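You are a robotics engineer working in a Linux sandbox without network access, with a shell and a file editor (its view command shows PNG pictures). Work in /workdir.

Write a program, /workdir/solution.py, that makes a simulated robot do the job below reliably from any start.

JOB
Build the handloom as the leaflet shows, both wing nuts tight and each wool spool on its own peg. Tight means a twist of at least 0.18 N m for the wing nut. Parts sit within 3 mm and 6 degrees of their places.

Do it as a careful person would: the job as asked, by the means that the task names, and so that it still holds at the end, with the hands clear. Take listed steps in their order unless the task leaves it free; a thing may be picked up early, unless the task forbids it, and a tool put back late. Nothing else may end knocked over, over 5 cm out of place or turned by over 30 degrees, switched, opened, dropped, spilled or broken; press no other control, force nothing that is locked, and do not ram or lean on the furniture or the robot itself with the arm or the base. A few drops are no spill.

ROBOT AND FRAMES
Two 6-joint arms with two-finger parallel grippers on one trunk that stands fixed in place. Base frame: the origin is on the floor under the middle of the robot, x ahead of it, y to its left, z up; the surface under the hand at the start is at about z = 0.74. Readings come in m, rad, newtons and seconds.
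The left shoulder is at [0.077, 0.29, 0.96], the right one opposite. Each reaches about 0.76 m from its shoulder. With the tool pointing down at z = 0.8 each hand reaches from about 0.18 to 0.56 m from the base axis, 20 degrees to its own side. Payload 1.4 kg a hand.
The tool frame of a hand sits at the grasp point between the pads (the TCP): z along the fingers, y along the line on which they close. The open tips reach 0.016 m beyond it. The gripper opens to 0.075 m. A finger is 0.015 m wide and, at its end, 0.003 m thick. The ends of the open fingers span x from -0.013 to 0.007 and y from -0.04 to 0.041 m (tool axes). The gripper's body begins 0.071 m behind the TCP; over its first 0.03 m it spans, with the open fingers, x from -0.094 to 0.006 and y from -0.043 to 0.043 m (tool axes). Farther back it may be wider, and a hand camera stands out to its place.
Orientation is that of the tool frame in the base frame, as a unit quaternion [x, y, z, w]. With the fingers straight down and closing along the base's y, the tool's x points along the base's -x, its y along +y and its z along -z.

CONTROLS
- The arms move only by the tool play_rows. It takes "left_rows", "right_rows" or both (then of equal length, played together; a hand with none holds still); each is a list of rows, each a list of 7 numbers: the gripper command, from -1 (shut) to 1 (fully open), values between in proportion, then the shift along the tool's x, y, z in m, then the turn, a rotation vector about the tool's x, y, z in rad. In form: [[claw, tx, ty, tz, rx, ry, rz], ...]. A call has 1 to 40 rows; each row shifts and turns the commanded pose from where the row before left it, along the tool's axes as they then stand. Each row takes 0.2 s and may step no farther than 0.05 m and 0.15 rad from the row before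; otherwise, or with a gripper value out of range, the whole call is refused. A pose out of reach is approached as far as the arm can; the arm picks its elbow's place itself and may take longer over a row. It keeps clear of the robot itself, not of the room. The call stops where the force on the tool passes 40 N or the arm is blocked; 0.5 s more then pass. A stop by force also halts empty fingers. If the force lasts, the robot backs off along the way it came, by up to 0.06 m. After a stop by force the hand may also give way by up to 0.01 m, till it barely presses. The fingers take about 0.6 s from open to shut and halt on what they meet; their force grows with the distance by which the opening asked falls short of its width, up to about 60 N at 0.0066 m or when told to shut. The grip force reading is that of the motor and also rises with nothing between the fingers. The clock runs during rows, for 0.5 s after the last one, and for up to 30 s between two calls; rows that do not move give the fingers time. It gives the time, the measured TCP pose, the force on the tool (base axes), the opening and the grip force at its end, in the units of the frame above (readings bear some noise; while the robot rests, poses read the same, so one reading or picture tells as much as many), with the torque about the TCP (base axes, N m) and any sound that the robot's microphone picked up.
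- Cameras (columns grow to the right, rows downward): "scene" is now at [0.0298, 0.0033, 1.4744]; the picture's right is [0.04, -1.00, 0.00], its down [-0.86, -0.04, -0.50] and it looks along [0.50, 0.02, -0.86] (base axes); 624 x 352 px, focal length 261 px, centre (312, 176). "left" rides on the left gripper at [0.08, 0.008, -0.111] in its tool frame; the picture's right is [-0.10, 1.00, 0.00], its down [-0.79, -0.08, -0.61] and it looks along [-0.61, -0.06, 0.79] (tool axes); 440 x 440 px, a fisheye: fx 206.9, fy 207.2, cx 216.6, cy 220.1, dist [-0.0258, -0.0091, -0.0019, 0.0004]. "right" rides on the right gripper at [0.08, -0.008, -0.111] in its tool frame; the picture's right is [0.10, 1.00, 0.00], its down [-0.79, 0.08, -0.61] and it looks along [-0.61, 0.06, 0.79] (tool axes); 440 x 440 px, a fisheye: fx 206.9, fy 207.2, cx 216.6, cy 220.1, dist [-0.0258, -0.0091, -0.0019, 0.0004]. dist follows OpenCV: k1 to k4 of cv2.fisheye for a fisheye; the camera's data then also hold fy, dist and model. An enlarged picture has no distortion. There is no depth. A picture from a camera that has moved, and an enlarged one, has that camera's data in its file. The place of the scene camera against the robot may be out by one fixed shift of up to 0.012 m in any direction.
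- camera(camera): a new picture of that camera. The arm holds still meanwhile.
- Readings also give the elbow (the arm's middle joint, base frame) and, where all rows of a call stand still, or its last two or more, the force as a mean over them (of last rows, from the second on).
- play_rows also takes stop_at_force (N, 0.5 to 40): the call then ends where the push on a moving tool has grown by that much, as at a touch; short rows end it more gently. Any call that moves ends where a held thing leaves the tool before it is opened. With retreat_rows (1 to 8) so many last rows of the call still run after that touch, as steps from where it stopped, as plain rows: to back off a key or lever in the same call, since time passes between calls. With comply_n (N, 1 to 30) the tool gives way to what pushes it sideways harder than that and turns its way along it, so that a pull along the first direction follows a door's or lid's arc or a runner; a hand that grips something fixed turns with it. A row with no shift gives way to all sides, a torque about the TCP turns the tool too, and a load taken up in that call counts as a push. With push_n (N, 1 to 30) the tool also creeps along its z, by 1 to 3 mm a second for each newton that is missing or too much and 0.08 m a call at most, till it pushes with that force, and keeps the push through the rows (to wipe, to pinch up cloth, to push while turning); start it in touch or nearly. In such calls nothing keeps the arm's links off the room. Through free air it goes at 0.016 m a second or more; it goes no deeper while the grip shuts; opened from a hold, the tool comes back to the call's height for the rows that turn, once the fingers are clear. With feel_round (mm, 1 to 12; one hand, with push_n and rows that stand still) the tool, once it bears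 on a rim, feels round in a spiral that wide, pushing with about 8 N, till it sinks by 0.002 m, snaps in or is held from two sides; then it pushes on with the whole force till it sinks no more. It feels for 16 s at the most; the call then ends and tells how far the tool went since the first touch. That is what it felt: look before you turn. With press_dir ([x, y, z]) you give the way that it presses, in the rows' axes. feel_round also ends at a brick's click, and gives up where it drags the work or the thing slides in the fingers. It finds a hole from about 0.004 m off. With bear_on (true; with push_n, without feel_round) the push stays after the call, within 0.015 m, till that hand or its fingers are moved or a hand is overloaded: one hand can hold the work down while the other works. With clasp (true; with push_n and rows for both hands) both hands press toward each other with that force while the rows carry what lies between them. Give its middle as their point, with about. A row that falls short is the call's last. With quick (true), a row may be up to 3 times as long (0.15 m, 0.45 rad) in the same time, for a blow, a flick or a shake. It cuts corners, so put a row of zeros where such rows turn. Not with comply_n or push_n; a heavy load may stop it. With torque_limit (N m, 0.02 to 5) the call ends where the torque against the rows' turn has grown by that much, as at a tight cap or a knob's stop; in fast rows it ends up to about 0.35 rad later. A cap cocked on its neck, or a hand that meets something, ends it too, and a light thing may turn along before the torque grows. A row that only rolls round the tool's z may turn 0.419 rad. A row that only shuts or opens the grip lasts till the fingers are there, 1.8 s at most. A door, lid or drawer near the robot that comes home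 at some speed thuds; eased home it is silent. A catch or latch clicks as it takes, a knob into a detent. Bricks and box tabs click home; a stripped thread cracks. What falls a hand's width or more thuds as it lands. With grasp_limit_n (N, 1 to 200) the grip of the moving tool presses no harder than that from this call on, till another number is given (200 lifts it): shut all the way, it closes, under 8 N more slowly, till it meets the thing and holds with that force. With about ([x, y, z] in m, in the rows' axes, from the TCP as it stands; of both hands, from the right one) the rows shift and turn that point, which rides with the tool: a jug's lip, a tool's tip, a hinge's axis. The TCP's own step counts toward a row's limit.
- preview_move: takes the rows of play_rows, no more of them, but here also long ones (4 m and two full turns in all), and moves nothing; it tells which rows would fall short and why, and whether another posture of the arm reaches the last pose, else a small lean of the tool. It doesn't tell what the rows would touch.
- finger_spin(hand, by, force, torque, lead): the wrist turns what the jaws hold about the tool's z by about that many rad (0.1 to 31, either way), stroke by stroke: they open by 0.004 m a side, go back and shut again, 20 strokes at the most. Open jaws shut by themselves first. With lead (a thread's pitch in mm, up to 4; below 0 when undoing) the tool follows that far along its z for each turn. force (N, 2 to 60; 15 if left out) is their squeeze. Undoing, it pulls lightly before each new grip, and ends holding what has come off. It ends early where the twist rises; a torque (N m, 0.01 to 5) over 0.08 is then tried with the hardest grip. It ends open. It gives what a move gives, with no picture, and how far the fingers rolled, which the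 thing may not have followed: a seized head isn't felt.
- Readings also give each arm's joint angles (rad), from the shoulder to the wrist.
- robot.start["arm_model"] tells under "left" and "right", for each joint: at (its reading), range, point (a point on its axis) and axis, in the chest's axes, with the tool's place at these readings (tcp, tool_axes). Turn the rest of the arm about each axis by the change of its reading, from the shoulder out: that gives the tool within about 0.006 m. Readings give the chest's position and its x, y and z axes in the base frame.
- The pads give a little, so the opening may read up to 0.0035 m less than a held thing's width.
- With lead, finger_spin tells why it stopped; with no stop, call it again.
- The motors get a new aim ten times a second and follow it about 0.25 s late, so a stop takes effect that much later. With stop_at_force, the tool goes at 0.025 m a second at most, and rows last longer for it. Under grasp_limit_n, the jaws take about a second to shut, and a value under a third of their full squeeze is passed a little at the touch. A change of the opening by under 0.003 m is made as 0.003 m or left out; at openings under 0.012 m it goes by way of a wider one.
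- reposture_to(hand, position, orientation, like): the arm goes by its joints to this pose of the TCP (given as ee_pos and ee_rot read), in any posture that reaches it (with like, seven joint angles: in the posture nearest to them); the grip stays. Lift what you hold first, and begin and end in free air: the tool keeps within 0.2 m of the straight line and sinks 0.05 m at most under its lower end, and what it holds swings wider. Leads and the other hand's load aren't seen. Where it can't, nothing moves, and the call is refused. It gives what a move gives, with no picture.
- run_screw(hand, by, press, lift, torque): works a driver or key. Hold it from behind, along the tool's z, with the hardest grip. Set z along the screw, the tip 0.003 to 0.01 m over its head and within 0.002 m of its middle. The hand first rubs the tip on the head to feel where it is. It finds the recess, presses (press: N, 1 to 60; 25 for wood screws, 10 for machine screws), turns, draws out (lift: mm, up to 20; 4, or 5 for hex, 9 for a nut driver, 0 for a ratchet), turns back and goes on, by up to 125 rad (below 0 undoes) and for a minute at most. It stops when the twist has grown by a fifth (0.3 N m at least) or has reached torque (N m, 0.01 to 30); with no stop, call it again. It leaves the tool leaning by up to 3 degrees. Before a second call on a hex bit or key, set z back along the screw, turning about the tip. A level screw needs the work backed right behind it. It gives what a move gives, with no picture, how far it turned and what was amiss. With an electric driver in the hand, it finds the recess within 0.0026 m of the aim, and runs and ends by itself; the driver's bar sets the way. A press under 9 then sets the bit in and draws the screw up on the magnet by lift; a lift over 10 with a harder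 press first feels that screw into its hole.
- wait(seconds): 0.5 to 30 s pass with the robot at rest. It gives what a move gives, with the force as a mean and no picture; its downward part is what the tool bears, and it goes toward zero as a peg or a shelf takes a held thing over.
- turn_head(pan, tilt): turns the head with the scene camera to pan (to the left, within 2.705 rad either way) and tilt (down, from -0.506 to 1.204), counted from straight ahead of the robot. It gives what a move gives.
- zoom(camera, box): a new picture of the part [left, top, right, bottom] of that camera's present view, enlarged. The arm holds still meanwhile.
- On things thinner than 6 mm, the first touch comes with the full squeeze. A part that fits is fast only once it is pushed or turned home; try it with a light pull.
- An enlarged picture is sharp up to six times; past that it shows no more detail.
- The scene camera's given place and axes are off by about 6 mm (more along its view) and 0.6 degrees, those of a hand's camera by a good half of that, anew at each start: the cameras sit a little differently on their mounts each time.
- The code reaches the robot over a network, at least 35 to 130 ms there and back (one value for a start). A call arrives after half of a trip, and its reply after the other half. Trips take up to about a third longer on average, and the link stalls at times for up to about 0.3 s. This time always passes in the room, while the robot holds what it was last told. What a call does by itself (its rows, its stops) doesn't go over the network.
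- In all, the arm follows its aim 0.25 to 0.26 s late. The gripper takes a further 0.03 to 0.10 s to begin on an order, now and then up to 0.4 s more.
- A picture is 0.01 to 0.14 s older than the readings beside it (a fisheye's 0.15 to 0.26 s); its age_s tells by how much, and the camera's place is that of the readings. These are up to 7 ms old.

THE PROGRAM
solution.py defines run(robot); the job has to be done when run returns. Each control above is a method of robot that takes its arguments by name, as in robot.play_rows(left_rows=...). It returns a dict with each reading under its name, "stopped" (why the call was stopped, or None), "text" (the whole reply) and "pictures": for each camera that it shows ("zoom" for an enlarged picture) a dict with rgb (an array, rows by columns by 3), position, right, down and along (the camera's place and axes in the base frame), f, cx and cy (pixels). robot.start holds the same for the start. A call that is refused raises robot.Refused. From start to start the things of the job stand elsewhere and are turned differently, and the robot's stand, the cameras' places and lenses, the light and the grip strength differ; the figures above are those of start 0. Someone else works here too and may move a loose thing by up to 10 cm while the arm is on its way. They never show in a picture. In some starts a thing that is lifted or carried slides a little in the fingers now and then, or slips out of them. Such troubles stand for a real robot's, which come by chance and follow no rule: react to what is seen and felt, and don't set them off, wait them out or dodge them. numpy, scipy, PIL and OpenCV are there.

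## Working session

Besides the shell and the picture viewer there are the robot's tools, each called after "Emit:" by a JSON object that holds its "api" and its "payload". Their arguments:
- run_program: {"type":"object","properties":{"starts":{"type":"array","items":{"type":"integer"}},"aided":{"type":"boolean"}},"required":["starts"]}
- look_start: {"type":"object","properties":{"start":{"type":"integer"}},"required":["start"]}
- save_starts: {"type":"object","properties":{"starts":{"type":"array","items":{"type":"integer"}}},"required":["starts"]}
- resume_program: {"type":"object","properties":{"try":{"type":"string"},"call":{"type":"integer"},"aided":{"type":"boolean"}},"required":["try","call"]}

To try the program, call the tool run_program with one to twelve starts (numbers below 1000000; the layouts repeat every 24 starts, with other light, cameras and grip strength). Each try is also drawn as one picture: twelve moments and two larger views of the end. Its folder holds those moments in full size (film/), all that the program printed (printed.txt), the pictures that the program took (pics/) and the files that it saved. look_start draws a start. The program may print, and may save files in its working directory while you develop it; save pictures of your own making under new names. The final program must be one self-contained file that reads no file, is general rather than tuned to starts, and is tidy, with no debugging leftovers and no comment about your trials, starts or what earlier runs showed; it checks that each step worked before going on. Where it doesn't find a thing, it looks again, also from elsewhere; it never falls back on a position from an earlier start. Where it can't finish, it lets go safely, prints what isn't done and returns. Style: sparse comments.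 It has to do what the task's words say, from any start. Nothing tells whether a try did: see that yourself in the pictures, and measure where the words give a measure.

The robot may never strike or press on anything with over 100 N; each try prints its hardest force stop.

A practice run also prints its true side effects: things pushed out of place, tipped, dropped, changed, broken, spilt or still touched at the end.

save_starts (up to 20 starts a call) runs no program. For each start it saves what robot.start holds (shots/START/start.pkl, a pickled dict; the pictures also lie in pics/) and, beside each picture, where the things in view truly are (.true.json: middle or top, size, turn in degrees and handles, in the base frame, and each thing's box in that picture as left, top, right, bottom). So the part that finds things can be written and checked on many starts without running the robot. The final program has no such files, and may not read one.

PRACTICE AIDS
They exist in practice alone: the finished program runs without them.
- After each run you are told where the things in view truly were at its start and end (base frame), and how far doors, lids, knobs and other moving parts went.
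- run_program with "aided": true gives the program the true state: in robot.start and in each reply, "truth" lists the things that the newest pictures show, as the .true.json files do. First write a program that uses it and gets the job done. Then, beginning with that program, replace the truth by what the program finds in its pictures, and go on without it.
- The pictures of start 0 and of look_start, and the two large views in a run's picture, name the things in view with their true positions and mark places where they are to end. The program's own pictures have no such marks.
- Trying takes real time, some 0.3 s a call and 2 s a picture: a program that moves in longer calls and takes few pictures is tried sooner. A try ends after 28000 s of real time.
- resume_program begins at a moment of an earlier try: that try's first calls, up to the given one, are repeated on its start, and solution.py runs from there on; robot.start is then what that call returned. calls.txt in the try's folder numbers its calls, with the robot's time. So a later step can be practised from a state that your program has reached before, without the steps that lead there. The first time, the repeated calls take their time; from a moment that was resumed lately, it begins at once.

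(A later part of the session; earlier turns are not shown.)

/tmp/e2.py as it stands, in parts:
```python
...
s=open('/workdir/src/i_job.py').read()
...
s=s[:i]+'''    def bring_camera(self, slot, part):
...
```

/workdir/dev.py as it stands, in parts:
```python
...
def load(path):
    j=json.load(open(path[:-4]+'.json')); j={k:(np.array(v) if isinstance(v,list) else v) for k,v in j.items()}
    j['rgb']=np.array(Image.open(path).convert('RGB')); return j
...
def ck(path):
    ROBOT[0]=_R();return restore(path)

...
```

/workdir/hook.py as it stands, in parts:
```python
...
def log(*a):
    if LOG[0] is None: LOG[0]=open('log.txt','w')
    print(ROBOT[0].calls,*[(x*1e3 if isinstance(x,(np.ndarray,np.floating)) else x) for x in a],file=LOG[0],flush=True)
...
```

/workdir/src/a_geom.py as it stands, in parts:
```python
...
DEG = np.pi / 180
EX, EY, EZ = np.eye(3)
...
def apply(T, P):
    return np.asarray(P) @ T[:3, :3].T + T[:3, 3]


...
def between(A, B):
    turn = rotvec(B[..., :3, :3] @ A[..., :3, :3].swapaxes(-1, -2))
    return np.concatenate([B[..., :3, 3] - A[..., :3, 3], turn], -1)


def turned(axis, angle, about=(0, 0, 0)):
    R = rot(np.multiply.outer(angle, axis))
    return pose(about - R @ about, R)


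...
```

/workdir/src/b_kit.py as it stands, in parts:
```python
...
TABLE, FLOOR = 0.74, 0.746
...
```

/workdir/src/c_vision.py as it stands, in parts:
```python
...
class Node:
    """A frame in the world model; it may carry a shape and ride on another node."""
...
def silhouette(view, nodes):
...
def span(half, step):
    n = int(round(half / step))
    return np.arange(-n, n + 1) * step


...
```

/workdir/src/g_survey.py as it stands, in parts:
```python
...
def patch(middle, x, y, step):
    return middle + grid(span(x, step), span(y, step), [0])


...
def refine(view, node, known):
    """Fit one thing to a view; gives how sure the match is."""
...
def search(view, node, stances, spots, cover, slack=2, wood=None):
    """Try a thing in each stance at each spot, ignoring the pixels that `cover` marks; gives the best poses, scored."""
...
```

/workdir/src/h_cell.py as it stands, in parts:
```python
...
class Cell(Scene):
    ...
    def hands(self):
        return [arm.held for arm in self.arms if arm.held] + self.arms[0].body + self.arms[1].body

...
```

Emit:
{"api": "run_program", "payload": {"starts": [49,54,58,60,61,62,63,64,65,66,67,68], "aided": true}}

```text
start 49: the program ran to its end; ended at 2337 s after 1412 calls; force stops 0; side effects: none; picture: runs/043_start49/film.png
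truly, at the start (base frame, m): loom post middle [0.554, -0.29, 0.846], turned -90.0 degrees; forked bracket middle [0.589, 0.097, 0.756], turned -88.0 degrees; loom post middle [0.626, -0.29, 0.846], turned -90.0 degrees; forked bracket middle [0.584, 0.197, 0.756], turned 89.0 degrees; thick lower beam middle [0.628, -0.09, 0.765], turned -90.0 degrees; heddle rod middle [0.505, -0.409, 0.761], turned 0.0 degrees; dark top beam middle [0.558, -0.09, 0.762], turned -90.0 degrees; red wool spool middle [0.454, 0.093, 0.771], turned -155.0 degrees; blue wool spool middle [0.359, 0.108, 0.771], turned 104.0 degrees; cream wool spool middle [0.354, 0.222, 0.771], turned -59.0 degrees; orange wool spool middle [0.497, 0.256, 0.771], turned 134.0 degrees; wing nut middle [0.503, -0.32, 0.756], turned -28.0 degrees; wing nut middle [0.482, -0.51, 0.75], turned 68.0 degrees; loom base middle [0.43, -0.09, 0.774], turned -90.0 degrees; blue tray middle [0.505, -0.09, 0.753], turned -90.0 degrees
truly, at the end (base frame, m): loom post middle [0.47, 0.012, 0.851], turned -96.0 degrees; forked bracket middle [0.437, -0.185, 0.867], turned -96.0 degrees; loom post middle [0.454, -0.187, 0.851], turned -96.0 degrees; forked bracket middle [0.453, 0.014, 0.867], turned -96.0 degrees; thick lower beam middle [0.462, -0.087, 0.799], turned -95.0 degrees; heddle rod middle [0.426, -0.085, 0.87], turned 85.0 degrees; dark top beam middle [0.463, -0.086, 0.93], turned -95.0 degrees; red wool spool middle [0.385, 0.018, 0.797], turned -78.0 degrees; blue wool spool middle [0.359, 0.108, 0.771], turned 104.0 degrees; cream wool spool middle [0.354, 0.222, 0.771], turned -59.0 degrees; orange wool spool middle [0.497, 0.256, 0.771], turned 134.0 degrees; wing nut middle [0.47, 0.012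, 0.948], turned -39.0 degrees; wing nut middle [0.454, -0.187, 0.948], turned 124.0 degrees; loom base middle [0.422, -0.084, 0.774], turned -95.0 degrees; blue tray middle [0.505, -0.09, 0.753], turned -90.0 degrees
setback with the right bracket: the bracket does not go on
the left wing nut is tight; twist read: 0.42 N m
setback with the heddle rod: the rod is not where it was
setback with the heddle rod: the heddle rod is not to be found
the right wing nut is tight; twist read: 0.32 N m
['blue spool', 'cream spool', 'orange spool'] 3 1412
EXC RuntimeError('real time is up')

start 54: the program ran to its end; ended at 2287 s after 1479 calls; force stops 0; side effects: none; picture: runs/043_start54/film.png
truly, at the start (base frame, m): loom post middle [0.504, -0.34, 0.846], turned -90.0 degrees; forked bracket middle [0.537, 0.047, 0.756], turned 77.0 degrees; loom post middle [0.576, -0.34, 0.846], turned -90.0 degrees; forked bracket middle [0.504, 0.19, 0.756], turned -173.0 degrees; thick lower beam middle [0.578, -0.14, 0.765], turned -90.0 degrees; heddle rod middle [0.455, -0.459, 0.761], turned 0.0 degrees; dark top beam middle [0.508, -0.14, 0.762], turned -90.0 degrees; red wool spool middle [0.429, 0.193, 0.771], turned 25.0 degrees; blue wool spool middle [0.404, 0.05, 0.771], turned 157.0 degrees; cream wool spool middle [0.371, 0.117, 0.771], turned -176.0 degrees; orange wool spool middle [0.53, 0.113, 0.771], turned 81.0 degrees; wing nut middle [0.341, -0.592, 0.75], turned -123.0 degrees; wing nut middle [0.45, -0.413, 0.756], turned 127.0 degrees; loom base middle [0.38, -0.14, 0.774], turned -90.0 degrees; blue tray middle [0.455, -0.14, 0.753], turned -90.0 degrees; brass weight of 500 g middle [0.55, 0.65, 0.779], turned 90.0 degrees
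truly, at the end (base frame, m): loom post middle [0.421, -0.04, 0.851], turned -91.0 degrees; forked bracket middle [0.402, -0.239, 0.867], turned -92.0 degrees; loom post middle [0.42, -0.24, 0.851], turned -92.0 degrees; forked bracket middle [0.404, -0.04, 0.867], turned -91.0 degrees; thick lower beam middle [0.421, -0.14, 0.799], turned -90.0 degrees; heddle rod middle [0.385, -0.14, 0.87], turned 89.0 degrees; dark top beam middle [0.421, -0.139, 0.93], turned -90.0 degrees; red wool spool middle [0.335, -0.041, 0.797], turned 174.0 degrees; blue wool spool middle [0.335, -0.106, 0.797], turned 169.0 degrees; cream wool spool middle [0.335, -0.172, 0.797], turned 167.0 degrees; orange wool spool middle [0.334, -0.238, 0.797], turned 140.0 degrees; wing nut middle [0.421, -0.04, 0.948], turned -29.0 degrees; wing nut middle [0.419, -0.24, 0.948], turned 110.0 degrees
setback with the lower beam: the left arm fell short: stopped in row 11 (left hand): the held thing left the tool; the commanded pose is now the measured one
setback with the lower beam: something has been moved
setback with the lower beam: something has been moved
the left wing nut is tight; twist read: 0.36 N m
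the right wing nut is tight; twist read: 0.35 N m
[] 3 1479

start 58: the program ran to its end; ended at 2467 s after 1604 calls; force stops 0; side effects: none; picture: runs/043_start58/film.png
truly, at the start (base frame, m): loom post middle [0.454, -0.19, 0.846], turned -90.0 degrees; forked bracket middle [0.396, 0.303, 0.756], turned 2.0 degrees; loom post middle [0.526, -0.19, 0.846], turned -90.0 degrees; forked bracket middle [0.468, 0.318, 0.756], turned 175.0 degrees; thick lower beam middle [0.528, 0.01, 0.765], turned -90.0 degrees; heddle rod middle [0.405, -0.309, 0.761], turned 0.0 degrees; dark top beam middle [0.458, 0.01, 0.762], turned -90.0 degrees; red wool spool middle [0.397, 0.402, 0.765], turned -58.0 degrees; blue wool spool middle [0.269, 0.272, 0.771], turned 65.0 degrees; cream wool spool middle [0.295, 0.349, 0.771], turned 176.0 degrees; orange wool spool middle [0.536, 0.264, 0.771], turned 147.0 degrees; wing nut middle [0.295, -0.214, 0.756], turned -175.0 degrees; wing nut middle [0.207, -0.234, 0.75], turned -68.0 degrees; loom base middle [0.33, 0.01, 0.774], turned -90.0 degrees; blue tray middle [0.405, 0.01, 0.753], turned -90.0 degrees; loom leaflet middle [0.708, 0.027, 0.873], turned -90.0 degrees
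truly, at the end (base frame, m): loom post middle [0.371, 0.11, 0.851], turned -1.0 degrees; forked bracket middle [0.352, -0.089, 0.867], turned -92.0 degrees; loom post middle [0.37, -0.089, 0.851], turned -92.0 degrees; forked bracket middle [0.354, 0.11, 0.867], turned -91.0 degrees; thick lower beam middle [0.37, 0.01, 0.799], turned -90.0 degrees; heddle rod middle [0.334, 0.011, 0.87], turned 90.0 degrees; dark top beam middle [0.371, 0.011, 0.93], turned -90.0 degrees; red wool spool middle [0.284, 0.11, 0.797], turned 96.0 degrees; blue wool spool middle [0.285, 0.044, 0.797], turned 48.0 degrees; cream wool spool middle [0.295, 0.349, 0.771], turned 176.0 degrees; orange wool spool middle [0.536, 0.264, 0.771], turned 147.0 degrees; wing nut middle [0.371, 0.11, 0.948], turned -79.0 degrees; wing nut middle [0.37, -0.089, 0.948], turned -18.0 degrees; loom base middle [0.33, 0.011, 0.774], turned -90.0 degrees; blue tray middle [0.405, 0.01, 0.753], turned -90.0 degrees; loom leaflet middle [0.708, 0.027, 0.873], turned -90.0 degrees
the left wing nut is tight; twist read: 0.41 N m
setback with the right wing nut: the nut does not come tight
the right wing nut is tight; twist read: 0.36 N m
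['cream spool', 'orange spool'] 1 1604
EXC RuntimeError('real time is up')

start 60: the program ran to its end; ended at 2146 s after 1368 calls; force stops 0; side effects: none; picture: runs/043_start60/film.png
truly, at the start (base frame, m): loom post middle [0.504, -0.14, 0.846], turned -90.0 degrees; forked bracket middle [0.605, 0.324, 0.756], turned 5.0 degrees; loom post middle [0.576, -0.14, 0.846], turned -90.0 degrees; forked bracket middle [0.535, 0.328, 0.756], turned 140.0 degrees; thick lower beam middle [0.578, 0.06, 0.765], turned -90.0 degrees; heddle rod middle [0.455, -0.259, 0.761], turned 0.0 degrees; dark top beam middle [0.509, 0.106, 0.762], turned 91.0 degrees; red wool spool middle [0.467, 0.406, 0.771], turned 74.0 degrees; blue wool spool middle [0.261, 0.191, 0.765], turned -55.0 degrees; cream wool spool middle [0.436, 0.328, 0.771], turned -46.0 degrees; orange wool spool middle [0.31, 0.405, 0.771], turned 71.0 degrees; wing nut middle [0.523, -0.21, 0.756], turned -82.0 degrees; wing nut middle [0.41, -0.336, 0.75], turned -138.0 degrees; loom base middle [0.38, 0.06, 0.774], turned -90.0 degrees; blue tray middle [0.455, 0.06, 0.753], turned -90.0 degrees
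truly, at the end (base frame, m): loom post middle [0.45, 0.159, 0.851], turned -9.0 degrees; forked bracket middle [0.405, -0.035, 0.867], turned -99.0 degrees; loom post middle [0.422, -0.039, 0.851], turned -99.0 degrees; forked bracket middle [0.433, 0.161, 0.867], turned -99.0 degrees; thick lower beam middle [0.436, 0.061, 0.799], turned -98.0 degrees; heddle rod middle [0.401, 0.066, 0.87], turned 82.0 degrees; dark top beam middle [0.437, 0.061, 0.93], turned 82.0 degrees; red wool spool middle [0.365, 0.17, 0.797], turned 152.0 degrees; blue wool spool middle [0.356, 0.105, 0.797], turned 118.0 degrees; cream wool spool middle [0.346, 0.04, 0.797], turned 86.0 degrees; orange wool spool middle [0.337, -0.026, 0.797], turned -147.0 degrees; wing nut middle [0.45, 0.159, 0.948], turned -39.0 degrees; wing nut middle [0.422, -0.039, 0.948], turned -124.0 degrees
setback with the left post: the post does not go on
the left wing nut is tight; twist read: 0.39 N m
the right wing nut is tight; twist read: 0.41 N m
[] 1 1368

start 61: the program ran to its end; ended at 2341 s after 1503 calls; force stops 0; side effects: none; picture: runs/043_start61/film.png
truly, at the start (base frame, m): loom post middle [0.504, -0.24, 0.846], turned -90.0 degrees; forked bracket middle [0.474, 0.165, 0.756], turned 108.0 degrees; loom post middle [0.576, -0.24, 0.846], turned -90.0 degrees; forked bracket middle [0.709, 0.237, 0.75], turned -174.0 degrees; thick lower beam middle [0.578, -0.04, 0.765], turned -90.0 degrees; heddle rod middle [0.455, -0.359, 0.761], turned 0.0 degrees; dark top beam middle [0.508, -0.04, 0.762], turned -90.0 degrees; red wool spool middle [0.305, 0.295, 0.771], turned -107.0 degrees; blue wool spool middle [0.501, 0.304, 0.771], turned -39.0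 degrees; cream wool spool middle [0.373, 0.188, 0.771], turned -148.0 degrees; orange wool spool middle [0.572, 0.252, 0.771], turned -139.0 degrees; wing nut middle [0.309, -0.295, 0.756], turned -24.0 degrees; loom base middle [0.38, -0.04, 0.774], turned -90.0 degrees; blue tray middle [0.455, -0.04, 0.753], turned -90.0 degrees
truly, at the end (base frame, m): loom post middle [0.416, -0.14, 0.851], turned -93.0 degrees; forked bracket middle [0.398, -0.139, 0.867], turned -93.0 degrees; loom post middle [0.422, 0.06, 0.851], turned -93.0 degrees; forked bracket middle [0.405, 0.06, 0.867], turned -93.0 degrees; thick lower beam middle [0.419, -0.04, 0.799], turned -92.0 degrees; heddle rod middle [0.383, -0.039, 0.87], turned 88.0 degrees; dark top beam middle [0.42, -0.039, 0.93], turned -92.0 degrees; red wool spool middle [0.336, 0.063, 0.797], turned 108.0 degrees; blue wool spool middle [0.334, -0.004, 0.797], turned 101.0 degrees; cream wool spool middle [0.331, -0.071, 0.797], turned 29.0 degrees; orange wool spool middle [0.329, -0.136, 0.797], turned 159.0 degrees; wing nut middle [0.415, -0.14, 0.948], turned 144.0 degrees; wing nut middle [0.422, 0.06, 0.948], turned -40.0 degrees
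setback with the left wing nut: the nut does not come tight
the left wing nut is tight; twist read: 0.50 N m
the right wing nut is tight; twist read: 0.34 N m
[] 1 1503

start 62: the program ran to its end; ended at 2315 s after 1371 calls; force stops 0; side effects: none; picture: runs/043_start62/film.png
truly, at the start (base frame, m): loom post middle [0.504, -0.14, 0.846], turned -90.0 degrees; forked bracket middle [0.549, 0.281, 0.756], turned -12.0 degrees; loom post middle [0.576, -0.14, 0.846], turned -90.0 degrees; forked bracket middle [0.558, 0.345, 0.756], turned -90.0 degrees; thick lower beam middle [0.578, 0.06, 0.765], turned -90.0 degrees; heddle rod middle [0.455, -0.259, 0.761], turned 0.0 degrees; dark top beam middle [0.508, 0.06, 0.762], turned -90.0 degrees; red wool spool middle [0.437, 0.318, 0.771], turned 145.0 degrees; blue wool spool middle [0.45, 0.386, 0.771], turned -73.0 degrees; cream wool spool middle [0.344, 0.274, 0.771], turned -28.0 degrees; orange wool spool middle [0.6, 0.404, 0.771], turned -68.0 degrees; wing nut middle [0.261, -0.011, 0.751], turned 3.0 degrees; wing nut middle [0.417, -0.123, 0.756], turned 4.0 degrees; loom base middle [0.38, 0.06, 0.774], turned -90.0 degrees; blue tray middle [0.455, 0.06, 0.753], turned -90.0 degrees
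truly, at the end (base frame, m): loom post middle [0.42, 0.161, 0.851], turned -1.0 degrees; forked bracket middle [0.403, 0.161, 0.867], turned -91.0 degrees; loom post middle [0.421, -0.038, 0.851], turned -91.0 degrees; forked bracket middle [0.404, -0.038, 0.867], turned -91.0 degrees; thick lower beam middle [0.421, 0.062, 0.799], turned -89.0 degrees; heddle rod middle [0.385, 0.061, 0.87], turned 90.0 degrees; dark top beam middle [0.421, 0.063, 0.93], turned -89.0 degrees; red wool spool middle [0.334, 0.16, 0.797], turned 59.0 degrees; blue wool spool middle [0.335, 0.095, 0.797], turned 68.0 degrees; cream wool spool middle [0.335, 0.028, 0.797], turned 177.0 degrees; orange wool spool middle [0.336, -0.038, 0.797], turned -93.0 degrees; wing nut middle [0.421, -0.038, 0.948], turned 146.0 degrees; wing nut middle [0.42, 0.161, 0.948], turned -46.0 degrees
setback with the left bracket: the bracket is not where it was
the left wing nut is tight; twist read: 0.36 N m
the right wing nut is tight; twist read: 0.38 N m
[] 1 1371

start 63: the program ran to its end; ended at 2303 s after 1468 calls; force stops 0; side effects: none; picture: runs/043_start63/film.png
truly, at the start (base frame, m): loom post middle [0.504, -0.29, 0.846], turned -90.0 degrees; forked bracket middle [0.562, 0.102, 0.756], turned 174.0 degrees; loom post middle [0.576, -0.29, 0.846], turned -90.0 degrees; forked bracket middle [0.59, 0.186, 0.756], turned -90.0 degrees; thick lower beam middle [0.578, -0.09, 0.765], turned -90.0 degrees; heddle rod middle [0.455, -0.409, 0.761], turned 0.0 degrees; dark top beam middle [0.508, -0.09, 0.762], turned -90.0 degrees; red wool spool middle [0.475, 0.145, 0.771], turned -23.0 degrees; blue wool spool middle [0.26, 0.231, 0.765], turned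 -129.0 degrees; cream wool spool middle [0.352, 0.175, 0.771], turned -176.0 degrees; orange wool spool middle [0.507, 0.087, 0.771], turned -171.0 degrees; wing nut middle [0.36, -0.311, 0.756], turned 131.0 degrees; wing nut middle [0.26, -0.292, 0.75], turned 32.0 degrees; loom base middle [0.38, -0.09, 0.774], turned -90.0 degrees; blue tray middle [0.455, -0.09, 0.753], turned -90.0 degrees; brass weight of 500 g middle [0.55, 0.7, 0.779], turned 90.0 degrees
truly, at the end (base frame, m): loom post middle [0.417, -0.189, 0.851], turned 175.0 degrees; forked bracket middle [0.411, 0.012, 0.867], turned -94.0 degrees; loom post middle [0.429, 0.011, 0.851], turned -94.0 degrees; forked bracket middle [0.4, -0.187, 0.867], turned -95.0 degrees; thick lower beam middle [0.423, -0.089, 0.799], turned -93.0 degrees; heddle rod middle [0.387, -0.087, 0.87], turned 87.0 degrees; dark top beam middle [0.423, -0.089, 0.93], turned -93.0 degrees; red wool spool middle [0.342, 0.015, 0.797], turned 140.0 degrees; blue wool spool middle [0.338, -0.051, 0.797], turned 49.0 degrees; cream wool spool middle [0.335, -0.117, 0.797], turned 25.0 degrees; orange wool spool middle [0.331, -0.183, 0.797], turned -99.0 degrees; wing nut middle [0.428, 0.01, 0.948], turned 176.0 degrees; wing nut middle [0.417, -0.188, 0.948], turned 39.0 degrees
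setback with the left wing nut: the nut is not where it was
the left wing nut is tight; twist read: 0.38 N m
the right wing nut is tight; twist read: 0.35 N m
[] 1 1468

start 64: the program ran to its end; ended at 2072 s after 1316 calls; force stops 0; side effects: none; picture: runs/043_start64/film.png
truly, at the start (base frame, m): loom post middle [0.504, -0.14, 0.846], turned -90.0 degrees; forked bracket middle [0.42, 0.402, 0.756], turned -115.0 degrees; loom post middle [0.576, -0.14, 0.846], turned -90.0 degrees; forked bracket middle [0.544, 0.312, 0.756], turned -139.0 degrees; thick lower beam middle [0.578, 0.084, 0.765], turned 97.0 degrees; heddle rod middle [0.455, -0.259, 0.761], turned 0.0 degrees; dark top beam middle [0.508, 0.06, 0.762], turned -90.0 degrees; red wool spool middle [0.666, 0.38, 0.765], turned -8.0 degrees; blue wool spool middle [0.338, 0.234, 0.771], turned -170.0 degrees; cream wool spool middle [0.366, 0.319, 0.771], turned -46.0 degrees; orange wool spool middle [0.455, 0.295, 0.771], turned 8.0 degrees; wing nut middle [0.415, -0.201, 0.756], turned 50.0 degrees; wing nut middle [0.443, -0.355, 0.75], turned -60.0 degrees; loom base middle [0.38, 0.06, 0.774], turned -90.0 degrees; blue tray middle [0.455, 0.06, 0.753], turned -90.0 degrees
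truly, at the end (base frame, m): loom post middle [0.421, 0.16, 0.851], turned -2.0 degrees; forked bracket middle [0.404, 0.16, 0.867], turned -92.0 degrees; loom post middle [0.416, -0.04, 0.851], turned -93.0 degrees; forked bracket middle [0.399, -0.039, 0.867], turned -93.0 degrees; thick lower beam middle [0.419, 0.06, 0.799], turned 89.0 degrees; heddle rod middle [0.383, 0.063, 0.87], turned 89.0 degrees; dark top beam middle [0.42, 0.061, 0.93], turned -91.0 degrees; red wool spool middle [0.336, 0.162, 0.797], turned 28.0 degrees; blue wool spool middle [0.334, 0.096, 0.797], turned -70.0 degrees; cream wool spool middle [0.332, 0.029, 0.797], turned 104.0 degrees; orange wool spool middle [0.33, -0.037, 0.797], turned 136.0 degrees; wing nut middle [0.421, 0.16, 0.948], turned 100.0 degrees; wing nut middle [0.416, -0.04, 0.948], turned -39.0 degrees
the left wing nut is tight; twist read: 0.42 N m
the right wing nut is tight; twist read: 0.39 N m
[] 0 1316

start 65: the program ran to its end; ended at 2303 s after 1368 calls; force stops 0; side effects: none; picture: runs/043_start65/film.png
truly, at the start (base frame, m): loom post middle [0.504, -0.19, 0.846], turned -90.0 degrees; forked bracket middle [0.561, 0.194, 0.756], turned 136.0 degrees; loom post middle [0.576, -0.19, 0.846], turned -90.0 degrees; forked bracket middle [0.539, 0.27, 0.756], turned -90.0 degrees; thick lower beam middle [0.578, 0.01, 0.765], turned -90.0 degrees; heddle rod middle [0.455, -0.309, 0.761], turned 0.0 degrees; dark top beam middle [0.508, 0.01, 0.762], turned -90.0 degrees; red wool spool middle [0.481, 0.339, 0.771], turned 60.0 degrees; blue wool spool middle [0.364, 0.2, 0.771], turned 171.0 degrees; cream wool spool middle [0.377, 0.348, 0.771], turned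 103.0 degrees; orange wool spool middle [0.494, 0.168, 0.771], turned -179.0 degrees; wing nut middle [0.598, -0.267, 0.756], turned 136.0 degrees; wing nut middle [0.319, -0.224, 0.756], turned 64.0 degrees; loom base middle [0.38, 0.01, 0.774], turned -90.0 degrees; blue tray middle [0.455, 0.01, 0.753], turned -90.0 degrees
truly, at the end (base frame, m): loom post middle [0.424, 0.11, 0.851], turned -93.0 degrees; forked bracket middle [0.407, 0.11, 0.867], turned -93.0 degrees; loom post middle [0.417, -0.09, 0.851], turned -93.0 degrees; forked bracket middle [0.4, -0.088, 0.867], turned -93.0 degrees; thick lower beam middle [0.421, 0.01, 0.799], turned -92.0 degrees; heddle rod middle [0.385, 0.012, 0.87], turned 88.0 degrees; dark top beam middle [0.422, 0.011, 0.93], turned -92.0 degrees; red wool spool middle [0.337, 0.112, 0.797], turned -175.0 degrees; blue wool spool middle [0.335, 0.045, 0.797], turned -8.0 degrees; cream wool spool middle [0.333, -0.021, 0.797], turned -100.0 degrees; orange wool spool middle [0.331, -0.087, 0.797], turned -51.0 degrees; wing nut middle [0.424, 0.11, 0.948], turned 148.0 degrees; wing nut middle [0.417, -0.09, 0.948], turned 144.0 degrees
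setback with the left wing nut: the nut is not where it was
the left wing nut is tight; twist read: 0.35 N m
the right wing nut is tight; twist read: 0.35 N m
[] 1 1368

start 66: the program ran to its end; ended at 2179 s after 1356 calls; force stops 0; side effects: none; picture: runs/043_start66/film.png
truly, at the start (base frame, m): loom post middle [0.454, -0.34, 0.846], turned -90.0 degrees; forked bracket middle [0.468, 0.051, 0.756], turned 53.0 degrees; loom post middle [0.526, -0.34, 0.846], turned -90.0 degrees; forked bracket middle [0.496, 0.194, 0.756], turned 126.0 degrees; thick lower beam middle [0.528, -0.14, 0.765], turned -90.0 degrees; heddle rod middle [0.405, -0.459, 0.761], turned 0.0 degrees; dark top beam middle [0.458, -0.14, 0.762], turned -90.0 degrees; red wool spool middle [0.348, 0.164, 0.771], turned -180.0 degrees; blue wool spool middle [0.556, 0.022, 0.771], turned 29.0 degrees; cream wool spool middle [0.281, 0.074, 0.771], turned 100.0 degrees; orange wool spool middle [0.624, 0.165, 0.765], turned -136.0 degrees; wing nut middle [0.211, -0.094, 0.75], turned 50.0 degrees; wing nut middle [0.357, -0.603, 0.75], turned -80.0 degrees; loom base middle [0.33, -0.14, 0.774], turned -90.0 degrees; blue tray middle [0.405, -0.14, 0.753], turned -90.0 degrees; brass weight of 500 g middle [0.5, 0.65, 0.779], turned 90.0 degrees
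truly, at the end (base frame, m): loom post middle [0.369, -0.24, 0.851], turned -92.0 degrees; forked bracket middle [0.352, -0.239, 0.867], turned -92.0 degrees; loom post middle [0.37, -0.041, 0.851], turned -91.0 degrees; forked bracket middle [0.353, -0.04, 0.867], turned -91.0 degrees; thick lower beam middle [0.37, -0.14, 0.799], turned -90.0 degrees; heddle rod middle [0.334, -0.141, 0.87], turned 90.0 degrees; dark top beam middle [0.37, -0.14, 0.93], turned -90.0 degrees; red wool spool middle [0.285, -0.041, 0.797], turned -170.0 degrees; blue wool spool middle [0.284, -0.107, 0.797], turned 66.0 degrees; cream wool spool middle [0.283, -0.173, 0.797], turned 141.0 degrees; orange wool spool middle [0.283, -0.239, 0.797], turned -170.0 degrees; wing nut middle [0.369, -0.24, 0.948], turned 133.0 degrees; wing nut middle [0.37, -0.041, 0.948], turned -33.0 degrees; brass weight of 500 g middle [0.5, 0.65, 0.779], turned 90.0 degrees
the left wing nut is tight; twist read: 0.40 N m
the right wing nut is tight; twist read: 0.39 N m
setback with the orange spool: the left camera does not show what it should
[] 1 1356

start 67: the program ran to its end; ended at 2370 s after 1478 calls; force stops 0; side effects: none; picture: runs/043_start67/film.png
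truly, at the start (base frame, m): loom post middle [0.554, -0.24, 0.846], turned -90.0 degrees; forked bracket middle [0.635, 0.179, 0.756], turned -42.0 degrees; loom post middle [0.626, -0.24, 0.846], turned -90.0 degrees; forked bracket middle [0.535, 0.153, 0.756], turned 76.0 degrees; thick lower beam middle [0.624, -0.019, 0.765], turned -91.0 degrees; heddle rod middle [0.505, -0.359, 0.761], turned 0.0 degrees; dark top beam middle [0.558, -0.04, 0.762], turned -90.0 degrees; red wool spool middle [0.531, 0.223, 0.771], turned 174.0 degrees; blue wool spool middle [0.471, 0.213, 0.771], turned 3.0 degrees; cream wool spool middle [0.453, 0.278, 0.771], turned 11.0 degrees; orange wool spool middle [0.376, 0.206, 0.771], turned -113.0 degrees; wing nut middle [0.304, -0.273, 0.75], turned 89.0 degrees; loom base middle [0.43, -0.04, 0.774], turned -90.0 degrees; blue tray middle [0.505, -0.04, 0.753], turned -90.0 degrees
truly, at the end (base frame, m): loom post middle [0.469, -0.138, 0.851], turned -99.0 degrees; forked bracket middle [0.452, -0.135, 0.867], turned -99.0 degrees; loom post middle [0.495, 0.06, 0.851], turned -99.0 degrees; forked bracket middle [0.478, 0.063, 0.867], turned -99.0 degrees; thick lower beam middle [0.482, -0.039, 0.799], turned -97.0 degrees; heddle rod middle [0.446, -0.034, 0.87], turned 83.0 degrees; dark top beam middle [0.483, -0.038, 0.93], turned -97.0 degrees; red wool spool middle [0.41, 0.07, 0.797], turned -116.0 degrees; blue wool spool middle [0.401, 0.005, 0.797], turned -28.0 degrees; cream wool spool middle [0.392, -0.061, 0.797], turned 1.0 degrees; orange wool spool middle [0.384, -0.125, 0.797], turned -153.0 degrees; wing nut middle [0.495, 0.06, 0.948], turned 129.0 degrees; wing nut middle [0.469, -0.138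, 0.948], turned 45.0 degrees
the left wing nut is tight; twist read: 0.34 N m
the right wing nut is tight; twist read: 0.42 N m
[] 0 1478

start 68: the program ran to its end; ended at 2268 s after 1418 calls; force stops 0; side effects: none; picture: runs/043_start68/film.png
truly, at the start (base frame, m): loom post middle [0.504, -0.19, 0.846], turned -90.0 degrees; forked bracket middle [0.443, 0.317, 0.756], turned -172.0 degrees; loom post middle [0.576, -0.19, 0.846], turned -90.0 degrees; forked bracket middle [0.713, 0.277, 0.75], turned -146.0 degrees; thick lower beam middle [0.578, 0.01, 0.765], turned -90.0 degrees; heddle rod middle [0.455, -0.309, 0.761], turned 0.0 degrees; dark top beam middle [0.508, 0.01, 0.762], turned -90.0 degrees; red wool spool middle [0.334, 0.272, 0.771], turned 30.0 degrees; blue wool spool middle [0.489, 0.172, 0.771], turned -94.0 degrees; cream wool spool middle [0.41, 0.236, 0.771], turned 120.0 degrees; orange wool spool middle [0.579, 0.276, 0.771], turned -170.0 degrees; wing nut middle [0.257, -0.262, 0.75], turned -114.0 degrees; wing nut middle [0.328, -0.197, 0.756], turned -67.0 degrees; loom base middle [0.38, 0.01, 0.774], turned -90.0 degrees; blue tray middle [0.455, 0.01, 0.753], turned -90.0 degrees
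truly, at the end (base frame, m): loom post middle [0.42, -0.09, 0.851], turned -91.0 degrees; forked bracket middle [0.403, -0.09, 0.867], turned -91.0 degrees; loom post middle [0.42, 0.11, 0.851], turned -1.0 degrees; forked bracket middle [0.403, 0.11, 0.867], turned -91.0 degrees; thick lower beam middle [0.42, 0.01, 0.799], turned -90.0 degrees; heddle rod middle [0.384, 0.009, 0.87], turned 90.0 degrees; dark top beam middle [0.421, 0.011, 0.93], turned -90.0 degrees; red wool spool middle [0.334, 0.108, 0.797], turned -146.0 degrees; blue wool spool middle [0.334, 0.043, 0.797], turned 30.0 degrees; cream wool spool middle [0.335, -0.023, 0.797], turned 12.0 degrees; orange wool spool middle [0.334, -0.09, 0.797], turned 140.0 degrees; wing nut middle [0.42, -0.09, 0.948], turned -140.0 degrees; wing nut middle [0.42, 0.11, 0.948], turned -3.0 degrees
setback with the lower beam: the right arm fell short: stopped in row 7 (right hand): the held thing left the tool; the commanded pose is now the measured one
the left wing nut is tight; twist read: 0.38 N m
the right wing nut is tight; twist read: 0.34 N m
setback with the cream spool: the left arm fell short: stopped in row 5 (left hand): the held thing left the tool; the commanded pose is now the measured one
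[] 2 1418
```

```bash
cd /workdir; cat > /tmp/rodlog.sh <<'EOF'
for d in runs/$1_start*; do echo "${d:5}: $(awk '/RODTRUE/{r=$3} /look/{l=$0} /plan heddle/{printf "PLAN%s ",substr($5,1,1)} /stroke/{s++} /SETBACK heddle/{printf "SB "} / inspect/{ if (l ~ / rod [0-9]/) {printf "[s%d est %.1f true %s m%s] ", s, $NF, r, $(NF-2)} } END{print "end",r}' $d/log.txt)"; done
EOF
bash /tmp/rodlog.sh 043
```

```text
043_start49: PLANr [s0 est -0.3 true -2.0 m0.87] [s17 est -0.3 true -1.0 m0.84] SB SB [s24 est -0.0 true -0.5 m0.84] [s49 est -0.0 true -0.4 m0.83] end -0.4
043_start54: PLANr [s0 est -1.3 true -1.0 m0.93] [s17 est 0.7 true 1.0 m0.91] PLANr [s17 est -0.8 true -1.0 m0.90] [s24 est -1.0 true -1.2 m0.89] [s50 est -1.5 true -2.4 m0.90] PLANr [s50 est -0.0 true -0.3 m0.90] end -0.2
043_start58: PLANr [s0 est 0.2 true -0.0 m0.95] PLANl [s0 est -0.8 true -1.0 m0.96] [s16 est 0.7 true 1.0 m0.90] PLANl [s16 est -1.3 true -1.0 m0.86] [s23 est -1.5 true -1.2 m0.89] PLANl [s23 est 0.5 true 0.8 m0.91] [s38 est -0.0 true 0.1 m0.91] [s46 est -0.0 true 0.3 m0.92] end 0.3
043_start60: PLANr [s0 est -1.3 true -1.0 m0.97] [s17 est -0.3 true 0.0 m0.93] [s24 est 1.0 true 1.0 m0.93] [s49 est 0.5 true 1.0 m0.91] end 1.0
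043_start61: PLANr [s0 est -0.3 true 0.0 m0.94] [s16 est 1.7 true 2.0 m0.87] PLANr [s16 est -1.3 true -1.0 m0.90] [s24 est 0.7 true 0.6 m0.92] PLANr [s24 est -0.8 true -0.3 m0.91] [s25 est -0.5 true -1.2 m0.92] [s49 est -0.0 true -0.2 m0.93] end -0.1
043_start62: PLANr [s0 est -1.8 true -2.6 m0.95] [s18 est -0.8 true -0.6 m0.91] [s24 est 0.5 true 0.4 m0.90] [s48 est 0.0 true -0.3 m0.91] end -0.3
043_start63: PLANr [s0 est -2.3 true -2.0 m0.84] [s17 est -1.3 true -1.0 m0.95] [s26 est -0.0 true 0.0 m0.94] [s50 est -0.5 true -0.7 m0.94] end -0.2
043_start64: PLANr [s0 est -0.3 true 0.0 m0.96] [s18 est -0.3 true 0.0 m0.94] [s24 est 1.0 true 1.6 m0.93] [s48 est 1.0 true 2.1 m0.91] end 2.1
043_start65: PLANr [s0 est -0.3 true -1.0 m0.96] [s18 est 2.7 true 2.0 m0.88] PLANr [s18 est -0.3 true -1.0 m0.92] [s25 est 0.0 true 1.1 m0.92] [s49 est 0.5 true 0.8 m0.92] end 0.8
043_start66: PLANr [s0 est -1.8 true -2.0 m0.94] [s18 est -0.8 true -1.0 m0.87] [s24 est 0.5 true 1.0 m0.90] [s48 est -1.0 true -0.7 m0.87] end -0.7
043_start67: PLANr [s0 est -0.3 true 0.0 m0.91] [s18 est 4.7 true 5.0 m0.83] PLANl [s18 est -0.8 true -1.0 m0.91] [s24 est 0.5 true 0.6 m0.92] [s48 est 0.5 true 0.3 m0.84] end 0.3
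043_start68: PLANr [s0 est -0.3 true -0.0 m0.96] [s18 est 1.7 true 2.0 m0.91] PLANl [s18 est -1.3 true -1.0 m0.94] [s23 est 1.0 true 1.0 m0.93] [s47 est -0.5 true -1.0 m0.95] end -1.0
```

```bash
cd /workdir; grep -n "SETBACK" runs/043_start{49,58,61,62,63,65,66,60}/log.txt | cut -c1-150
```

```text
runs/043_start49/log.txt:427:352 SETBACK right bracket the bracket does not go on
runs/043_start49/log.txt:1159:950 SETBACK heddle rod the rod is not where it was
runs/043_start49/log.txt:1657:1034 SETBACK heddle rod the heddle rod is not to be found
runs/043_start58/log.txt:1781:1353 SETBACK right wing nut the nut does not come tight
runs/043_start61/log.txt:1139:910 SETBACK left wing nut the nut does not come tight
runs/043_start62/log.txt:381:328 SETBACK left bracket the bracket is not where it was
runs/043_start63/log.txt:703:553 SETBACK left wing nut the nut is not where it was
runs/043_start65/log.txt:1060:865 SETBACK left wing nut the nut is not where it was
runs/043_start66/log.txt:1598:1295 SETBACK orange spool the left camera does not show what it should
runs/043_start60/log.txt:161:128 SETBACK left post the post does not go on
```

```bash
cd /workdir; ./L 043 49 925 965 210 | grep -v "check" | tail -32; ls runs/043_start49/o | awk '$0>"0930" && $0<"0965"' | tr '\n' ' '
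```

```text
959 ends 0.08 13.5
959 ends 0.08 13.5
959 ends 0.06 -5.5
959 ends 0.00 0.0
959 ends 0.00 0.0
959 ends 0.00 0.0
959 ends 0.00 0.0
959 ends 0.00 0.0
959 ends 0.00 0.0
959 ends 0.00 0.0
959 ends 0.00 0.0
959 ends 0.00 0.0
959 ends 0.00 0.0
959 ends 0.00 0.0
959 ends 0.14 -4.0
959 ends 0.14 -4.0
959 ends 0.14 -4.0
959 ends 0.14 -4.0
959 ends 0.14 -4.0
959 ends 0.14 -4.0
959 ends 0.01 0.0
959 ends 0.08 -0.5
959 ends 0.00 0.0
959 ends 0.00 0.0
959 ends 0.00 0.0
959 ends 0.00 0.0
959 find rod 0.63 [804.0, 540.0, 747.0, 0]
959 find spool 0.87 [360.0, 219.0, 771.0, 0]
959 find spool 0.78 [500.0, 252.0, 771.0, 0]
960 move r 33 miss [-0.7 1.1 -0.2 -0.1 0.5 0.1] F [0.13, -0.69, 2.7] gap 56.2
963 locate base 0.58 0.58 [-1.79 0.82] -1.0
963 loom 0.56 again
0931.jpg 0941.jpg 0950.jpg 0959_s.jpg 0959_s.pkl 
```

```bash
cd /workdir; ./L 043 49 925 958 230 | tail -32; ./L 043 49 959 1060 230 | grep -v "ends\|move" | head -70 | cut -c1-170
```

```text
925 move r 2 miss [-0.8 2.6 -0.6 0.3 0.4 0.5] F [-3.28, -8.55, -1.57] gap 15.8
926 move r 2 miss [-1.1 2.5 -0.8 0.6 0.5 0.6] F [-2.85, -8.8, -1.55] gap 15.6
926 stroke right n 18 turn -89 to go -0.1 gap 15.8 15.6 idle 0.07 [0.02, 0.05, 0.08, 0.04, 0.08, 0.02, 0.08, 0.04, 0.1]
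929 move r 17 miss [0.4 -0.3 -0.3 0.2 -0.2 0] F [-5.09, -1.82, -1.24] gap 55.6
931 loom 0.90 
931 look r agree 0.89 tool [-0.1 0 0 0 0 0] base [0.08 -0.08] nut 130/0.90 d[0.2 -0.2 0.3 0 0 0.5]est-true [3.7 4.9 -0.8] tilt 0.0/0
931 round [0.25 -0.07 -0.45] 0
931 heading 62 lean 5 across 90
933 RODTRUE 0.8
933 move r 2 miss [-1.5 2.1 0.3 0.1 -0.3 2.] F [6.08, 1.36, 0.57] gap 39.2
934 RODTRUE 0.6
934 move r 1 miss [-1. 4.1 6. 0.6 -0.8 1.8] F [4.77, 0.69, 1.85] gap 39.2
935 RODTRUE 0.5
935 move r 1 miss [-0.9 5.1 5.8 0.5 -1.1 2.4] F [3.3, 0.08, 1.09] gap 39.2
935 stroke right n 18 turn -18 to go -0.1 gap 39.2 39.2 idle 0.07 [0.3, 0.3, 0.42]
937 RODTRUE -0.5
938 move r 7 miss [0.7 0.6 -1.2 -0.1 0.1 0.2] F [3.96, 4.24, -0.76] gap 56.2
941 locate base 0.59 0.59 [-1.77 0.67] -0.3
941 loom 0.60 
941 look r agree 0.70 tool [-0.6 -1.2 0.1 -0.1 0 0.1] base [0 0] nut 164/0.84 d[1.1 -0.4 0.3 0.2 0.4 10.6]est-true [4.9 2.4 -0.6] tilt 0.5/0 ['base 0.41']
941 inspect [1.15 -0.43 0] [0.1, 0.4, 0.0] 0.84 164 99.5598606685238
942 move r 18 miss [-1. 0.3 -0.4 0 0 0] F [-5.08, -3.31, -2.53] gap 56.2
946 locate base 0.52 0.52 [-2. 0.45] -0.2
946 ends 1.44 0.5
946 loom 0.45 again
950 locate base 0.52 0.52 [-1.82 0.5] -0.1
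950 ends 1.35 0.0
950 loom 0.43 
950 look r agree 0.57 tool [-0.3 0.5 0.1 0 0.1 0.4] base [0 0] rod 447/0.32 d[0 0 0 0 0 0]est-true [11.5 0.1 0.6] tilt 44.9/67 ['post 0.26', 'post 0.41', 'lower beam 0.49', 'top beam 0.41', 'rod 0.32', 'bracket 0.40', 'base 0.35']
950 look r agree 0.57 tool [0.3 1.5 -0.3 0 0 0.3] base [0 0] rod 447/0.32 d[0 0 0 0 0 0]est-true [11.5 0.1 0.6] tilt 44.9/67 ['post 0.26', 'post 0.41', 'lower beam 0.49', 'top beam 0.41', 'rod 0.32', 'bracket 0.40', 'base 0.35']
950 SETBACK heddle rod the rod is not where it was
951 move r 28 miss [-2.2 0.3 -4.1 0 -0.2 -0.3] F [1.4, -3.7, 0.5] gap 56.2
959 locate tray 0.80 0.80 [0 -0.07] -0.0
959 locate base 0.47 0.47 [-1.07 0.24] 0.4
959 find rod 0.63 [804.0, 540.0, 747.0, 0]
959 find spool 0.87 [360.0, 219.0, 771.0, 0]
959 find spool 0.78 [500.0, 252.0, 771.0, 0]
963 locate base 0.58 0.58 [-1.79 0.82] -1.0
963 loom 0.56 again
966 locate base 0.57 0.57 [-1.99 0.76] -1.0
966 loom 0.56 
966 look r agree 0.69 tool [2. -1.7 -1.4 -0.1 -0.1 -0.6] base [0 0] lower beam 316/0.97 d[-2.3 0.9 -0.4 0.5 -1.8 -2.6]est-true [9.5 2.9 -1.2] tilt 1.8/0 ['post 0.25', 'br
966 look r agree 0.69 tool [2.3 -2.2 -1.5 0 -0.1 -0.9] base [0 0] lower beam 316/0.97 d[-2.3 0.9 -0.4 0.5 -1.8 -2.6]est-true [9.5 2.9 -1.2] tilt 1.8/0 ['post 0.25', 'brac
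966 inspect [-2.34 0.91 -0.45] [0.5, -1.8, -2.6] 0.97 316 0.9130972726010822
975 locate tray 0.80 0.80 [0.14 -0.72] 0.0
975 locate base 0.51 0.60 [-6.45 3.51] -4.3
975 find rod 0.62 [426.0, 545.0, 747.0, 0]
978 loom 0.00 
978 look r agree 0.93 tool [0.2 1.9 3.2 0.1 -0.2 0.3] base [0 0]
978 find rod 0.47 [671.0, -236.0, 755.0, 0]
983 loom 0.00 
983 look l agree 0.93 tool [1.5 1.3 2.6 -0.1 -0.5 0.3] base [0 0]
983 find rod 0.00 None
988 loom 0.60 
988 look r agree 0.85 tool [-0.4 -0.3 -0.1 -0.1 0.1 -0.1] base [0.27 -0.02]
988 find rod 0.48 [670.0, -306.0, 756.0, 1]
993 loom 0.79 
993 look l agree 0.88 tool [1. -0.6 -2.1 0.3 0 0.1] base [-1.54 0.59]
993 find rod 0.48 [708.0, -39.0, 747.0, 0]
999 loom 0.82 
999 look r agree 0.87 tool [-0.1 -0.1 0.1 0 0 0.1] base [-0.72 1.75]
999 find rod 0.00 None
1004 loom 0.88 
1004 look l agree 0.90 tool [-1.5 0.3 1.6 -0.1 -0.3 0.3] base [0.44 -0.23] ['cream spool 0.41']
1004 find rod 0.00 None
1009 loom 0.80 
1009 look r agree 0.81 tool [-0.8 0 -0.2 0.1 0.2 0] base [-0.23 0.27]
1009 find rod 0.00 None
1014 loom 0.81 
1014 look l agree 0.85 tool [-0.7 1.6 -1.1 -0.1 0.1 0.1] base [0.14 -0.27]
1014 find rod 0.33 [711.0, 2.0, 747.0, 0]
1019 loom 0.79 
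1019 look r agree 0.81 tool [0.5 0.7 -0.2 0.1 0 0] base [-0.01 0.67]
1019 find rod 0.00 None
1024 loom 0.84 
1024 look l agree 0.88 tool [-0.6 1.1 0.6 0.3 -0.1 0.1] base [0.25 -0.35]
1024 find rod 0.00 None
1029 loom 0.76 
1029 look r agree 0.79 tool [0 0.2 -0.4 0 0.1 0] base [-0.18 -0.03]
1029 find rod 0.49 [340.0, -207.0, 779.0, 0]
1034 loom 0.85 
1034 look l agree 0.88 tool [-1.8 -0.1 -2.7 0.4 0.5 -0.3] base [1.65 0.15]
1034 find rod 0.45 [340.0, -124.0, 773.0, 6]
1034 SETBACK heddle rod the heddle rod is not to be found
1043 locate tray 0.96 0.96 [0.23 0.15] -0.1
1043 locate base 0.91 0.91 [-0.14 0.02] 0.2
1043 find rod 0.50 [873.0, 556.0, 747.0, 0]
1048 locate base 0.95 0.95 [-0.62 0.05] 0.0
1048 loom 0.87 
1048 look r agree 0.87 tool [-0.4 1.4 0.6 0 0 0.4] base [-0.95 -0.29] rod 446/0.84 d[-0.9 -0.3 -0.5 -0.1 0 -0.1]est-true [4.1 5.6 0] tilt 45.0/67
1048 inspect [-0.05 0 -0.46] [-0.1, -0.1, -0.1] 0.84 446 -0.0006762499502485598
1057 locate tray 0.98 0.98 [0.06 0.04] -0.0
1057 locate base 0.96 0.96 [0.12 0.02] 0.1
```

View /workdir/runs/043_start49/o/0950.jpg

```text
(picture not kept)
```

```bash
cd /workdir; cat > /tmp/b3.py <<'EOF'
from dev import *
def sview(f,job):
    rgb,fo,c,T,tr=pickle.load(open(f,'rb'));v=object.__new__(View);v.rgb=rgb.astype(np.float32);v.f,v.c,v.dist,v.maps=fo,c,None,{};v.size=np.array(rgb.shape[1::-1]);v.eye=Node('e',T,parent=job.head);return v,tr
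d='/workdir/runs/043_start49'
print(sorted(int(s.split('ck')[-1][:-4]) for s in glob.glob(d+'/ck*.pkl')))
job=ck(d+'/ck959.pkl');v,tr=sview(d+'/o/0959_s.pkl',job)
node=job.base;was=node.T;known=job.hands()+[job.tray];things=known+job.marks+job.parts
print('inplace',refine(v,node,things),between(was,node.T)*[1e3,1e3,1e3,57,57,57])
middle = apply(job.tray.T, [-0.075, 0, FLOOR - TABLE])
for sc,T in search(v,node,turned(EZ,span(42,3)*DEG),patch(middle,.11,.11,.004),silhouette(v,known),4):
    node.T=T;a=between(was,node.T)*[1e3,1e3,1e3,57,57,57];r=refine(v,node,things);b=between(was,node.T)*[1e3,1e3,1e3,57,57,57];r2=refine(v,node,things)
    print('%.2f'%sc,a[[0,1,5]],'%.2f'%r,b[[0,1,5]],'%.2f'%r2,(between(was,node.T)*[1e3,1e3,1e3,57,57,57])[[0,1,5]])
EOF
./py /tmp/b3.py
```

```text
[39, 58, 85, 102, 126, 147, 164, 182, 255, 292, 363, 407, 426, 437, 451, 492, 515, 563, 568, 583, 624, 638, 675, 825, 830, 941, 959, 966, 1043, 1057, 1061, 1078, 1096, 1368, 1373, 1392]
inplace 0.3810435615126855 [-1.04  0.28 -0.   -0.   -0.    0.36]
0.81 [-4.18  4.   -2.79] 0.45 [-7.02  2.92 -3.19] 0.56 [-8.38  3.13 -3.77]
0.80 [-0.18  4.   -5.78] 0.37 [ 0.57  4.57 -6.2 ] 0.38 [ 1.28  4.4  -5.89]
0.76 [-12.18   8.     0.19] 0.41 [-13.26   6.35  -0.2 ] 0.44 [-13.74   5.26  -0.24]
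0.70 [-0.18  4.   -8.76] 0.38 [-0.77  4.87 -8.73] 0.37 [-1.86  5.25 -8.28]
0.68 [-8.18  8.    3.17] 0.33 [-8.18  6.94  2.75] 0.36 [-8.32  5.46  2.9 ]
0.61 [ -4.18   0.   -11.75] 0.36 [ -4.24  -0.99 -11.46] 0.36 [ -4.2   -1.4  -11.58]
0.59 [111.82 -16.    -2.79] 0.28 [112.16 -16.56  -2.51] 0.28 [112.28 -17.08  -2.55]
0.59 [111.82 -12.    -5.78] 0.27 [113.06 -12.43  -6.01] 0.26 [113.76 -12.57  -6.04]
```

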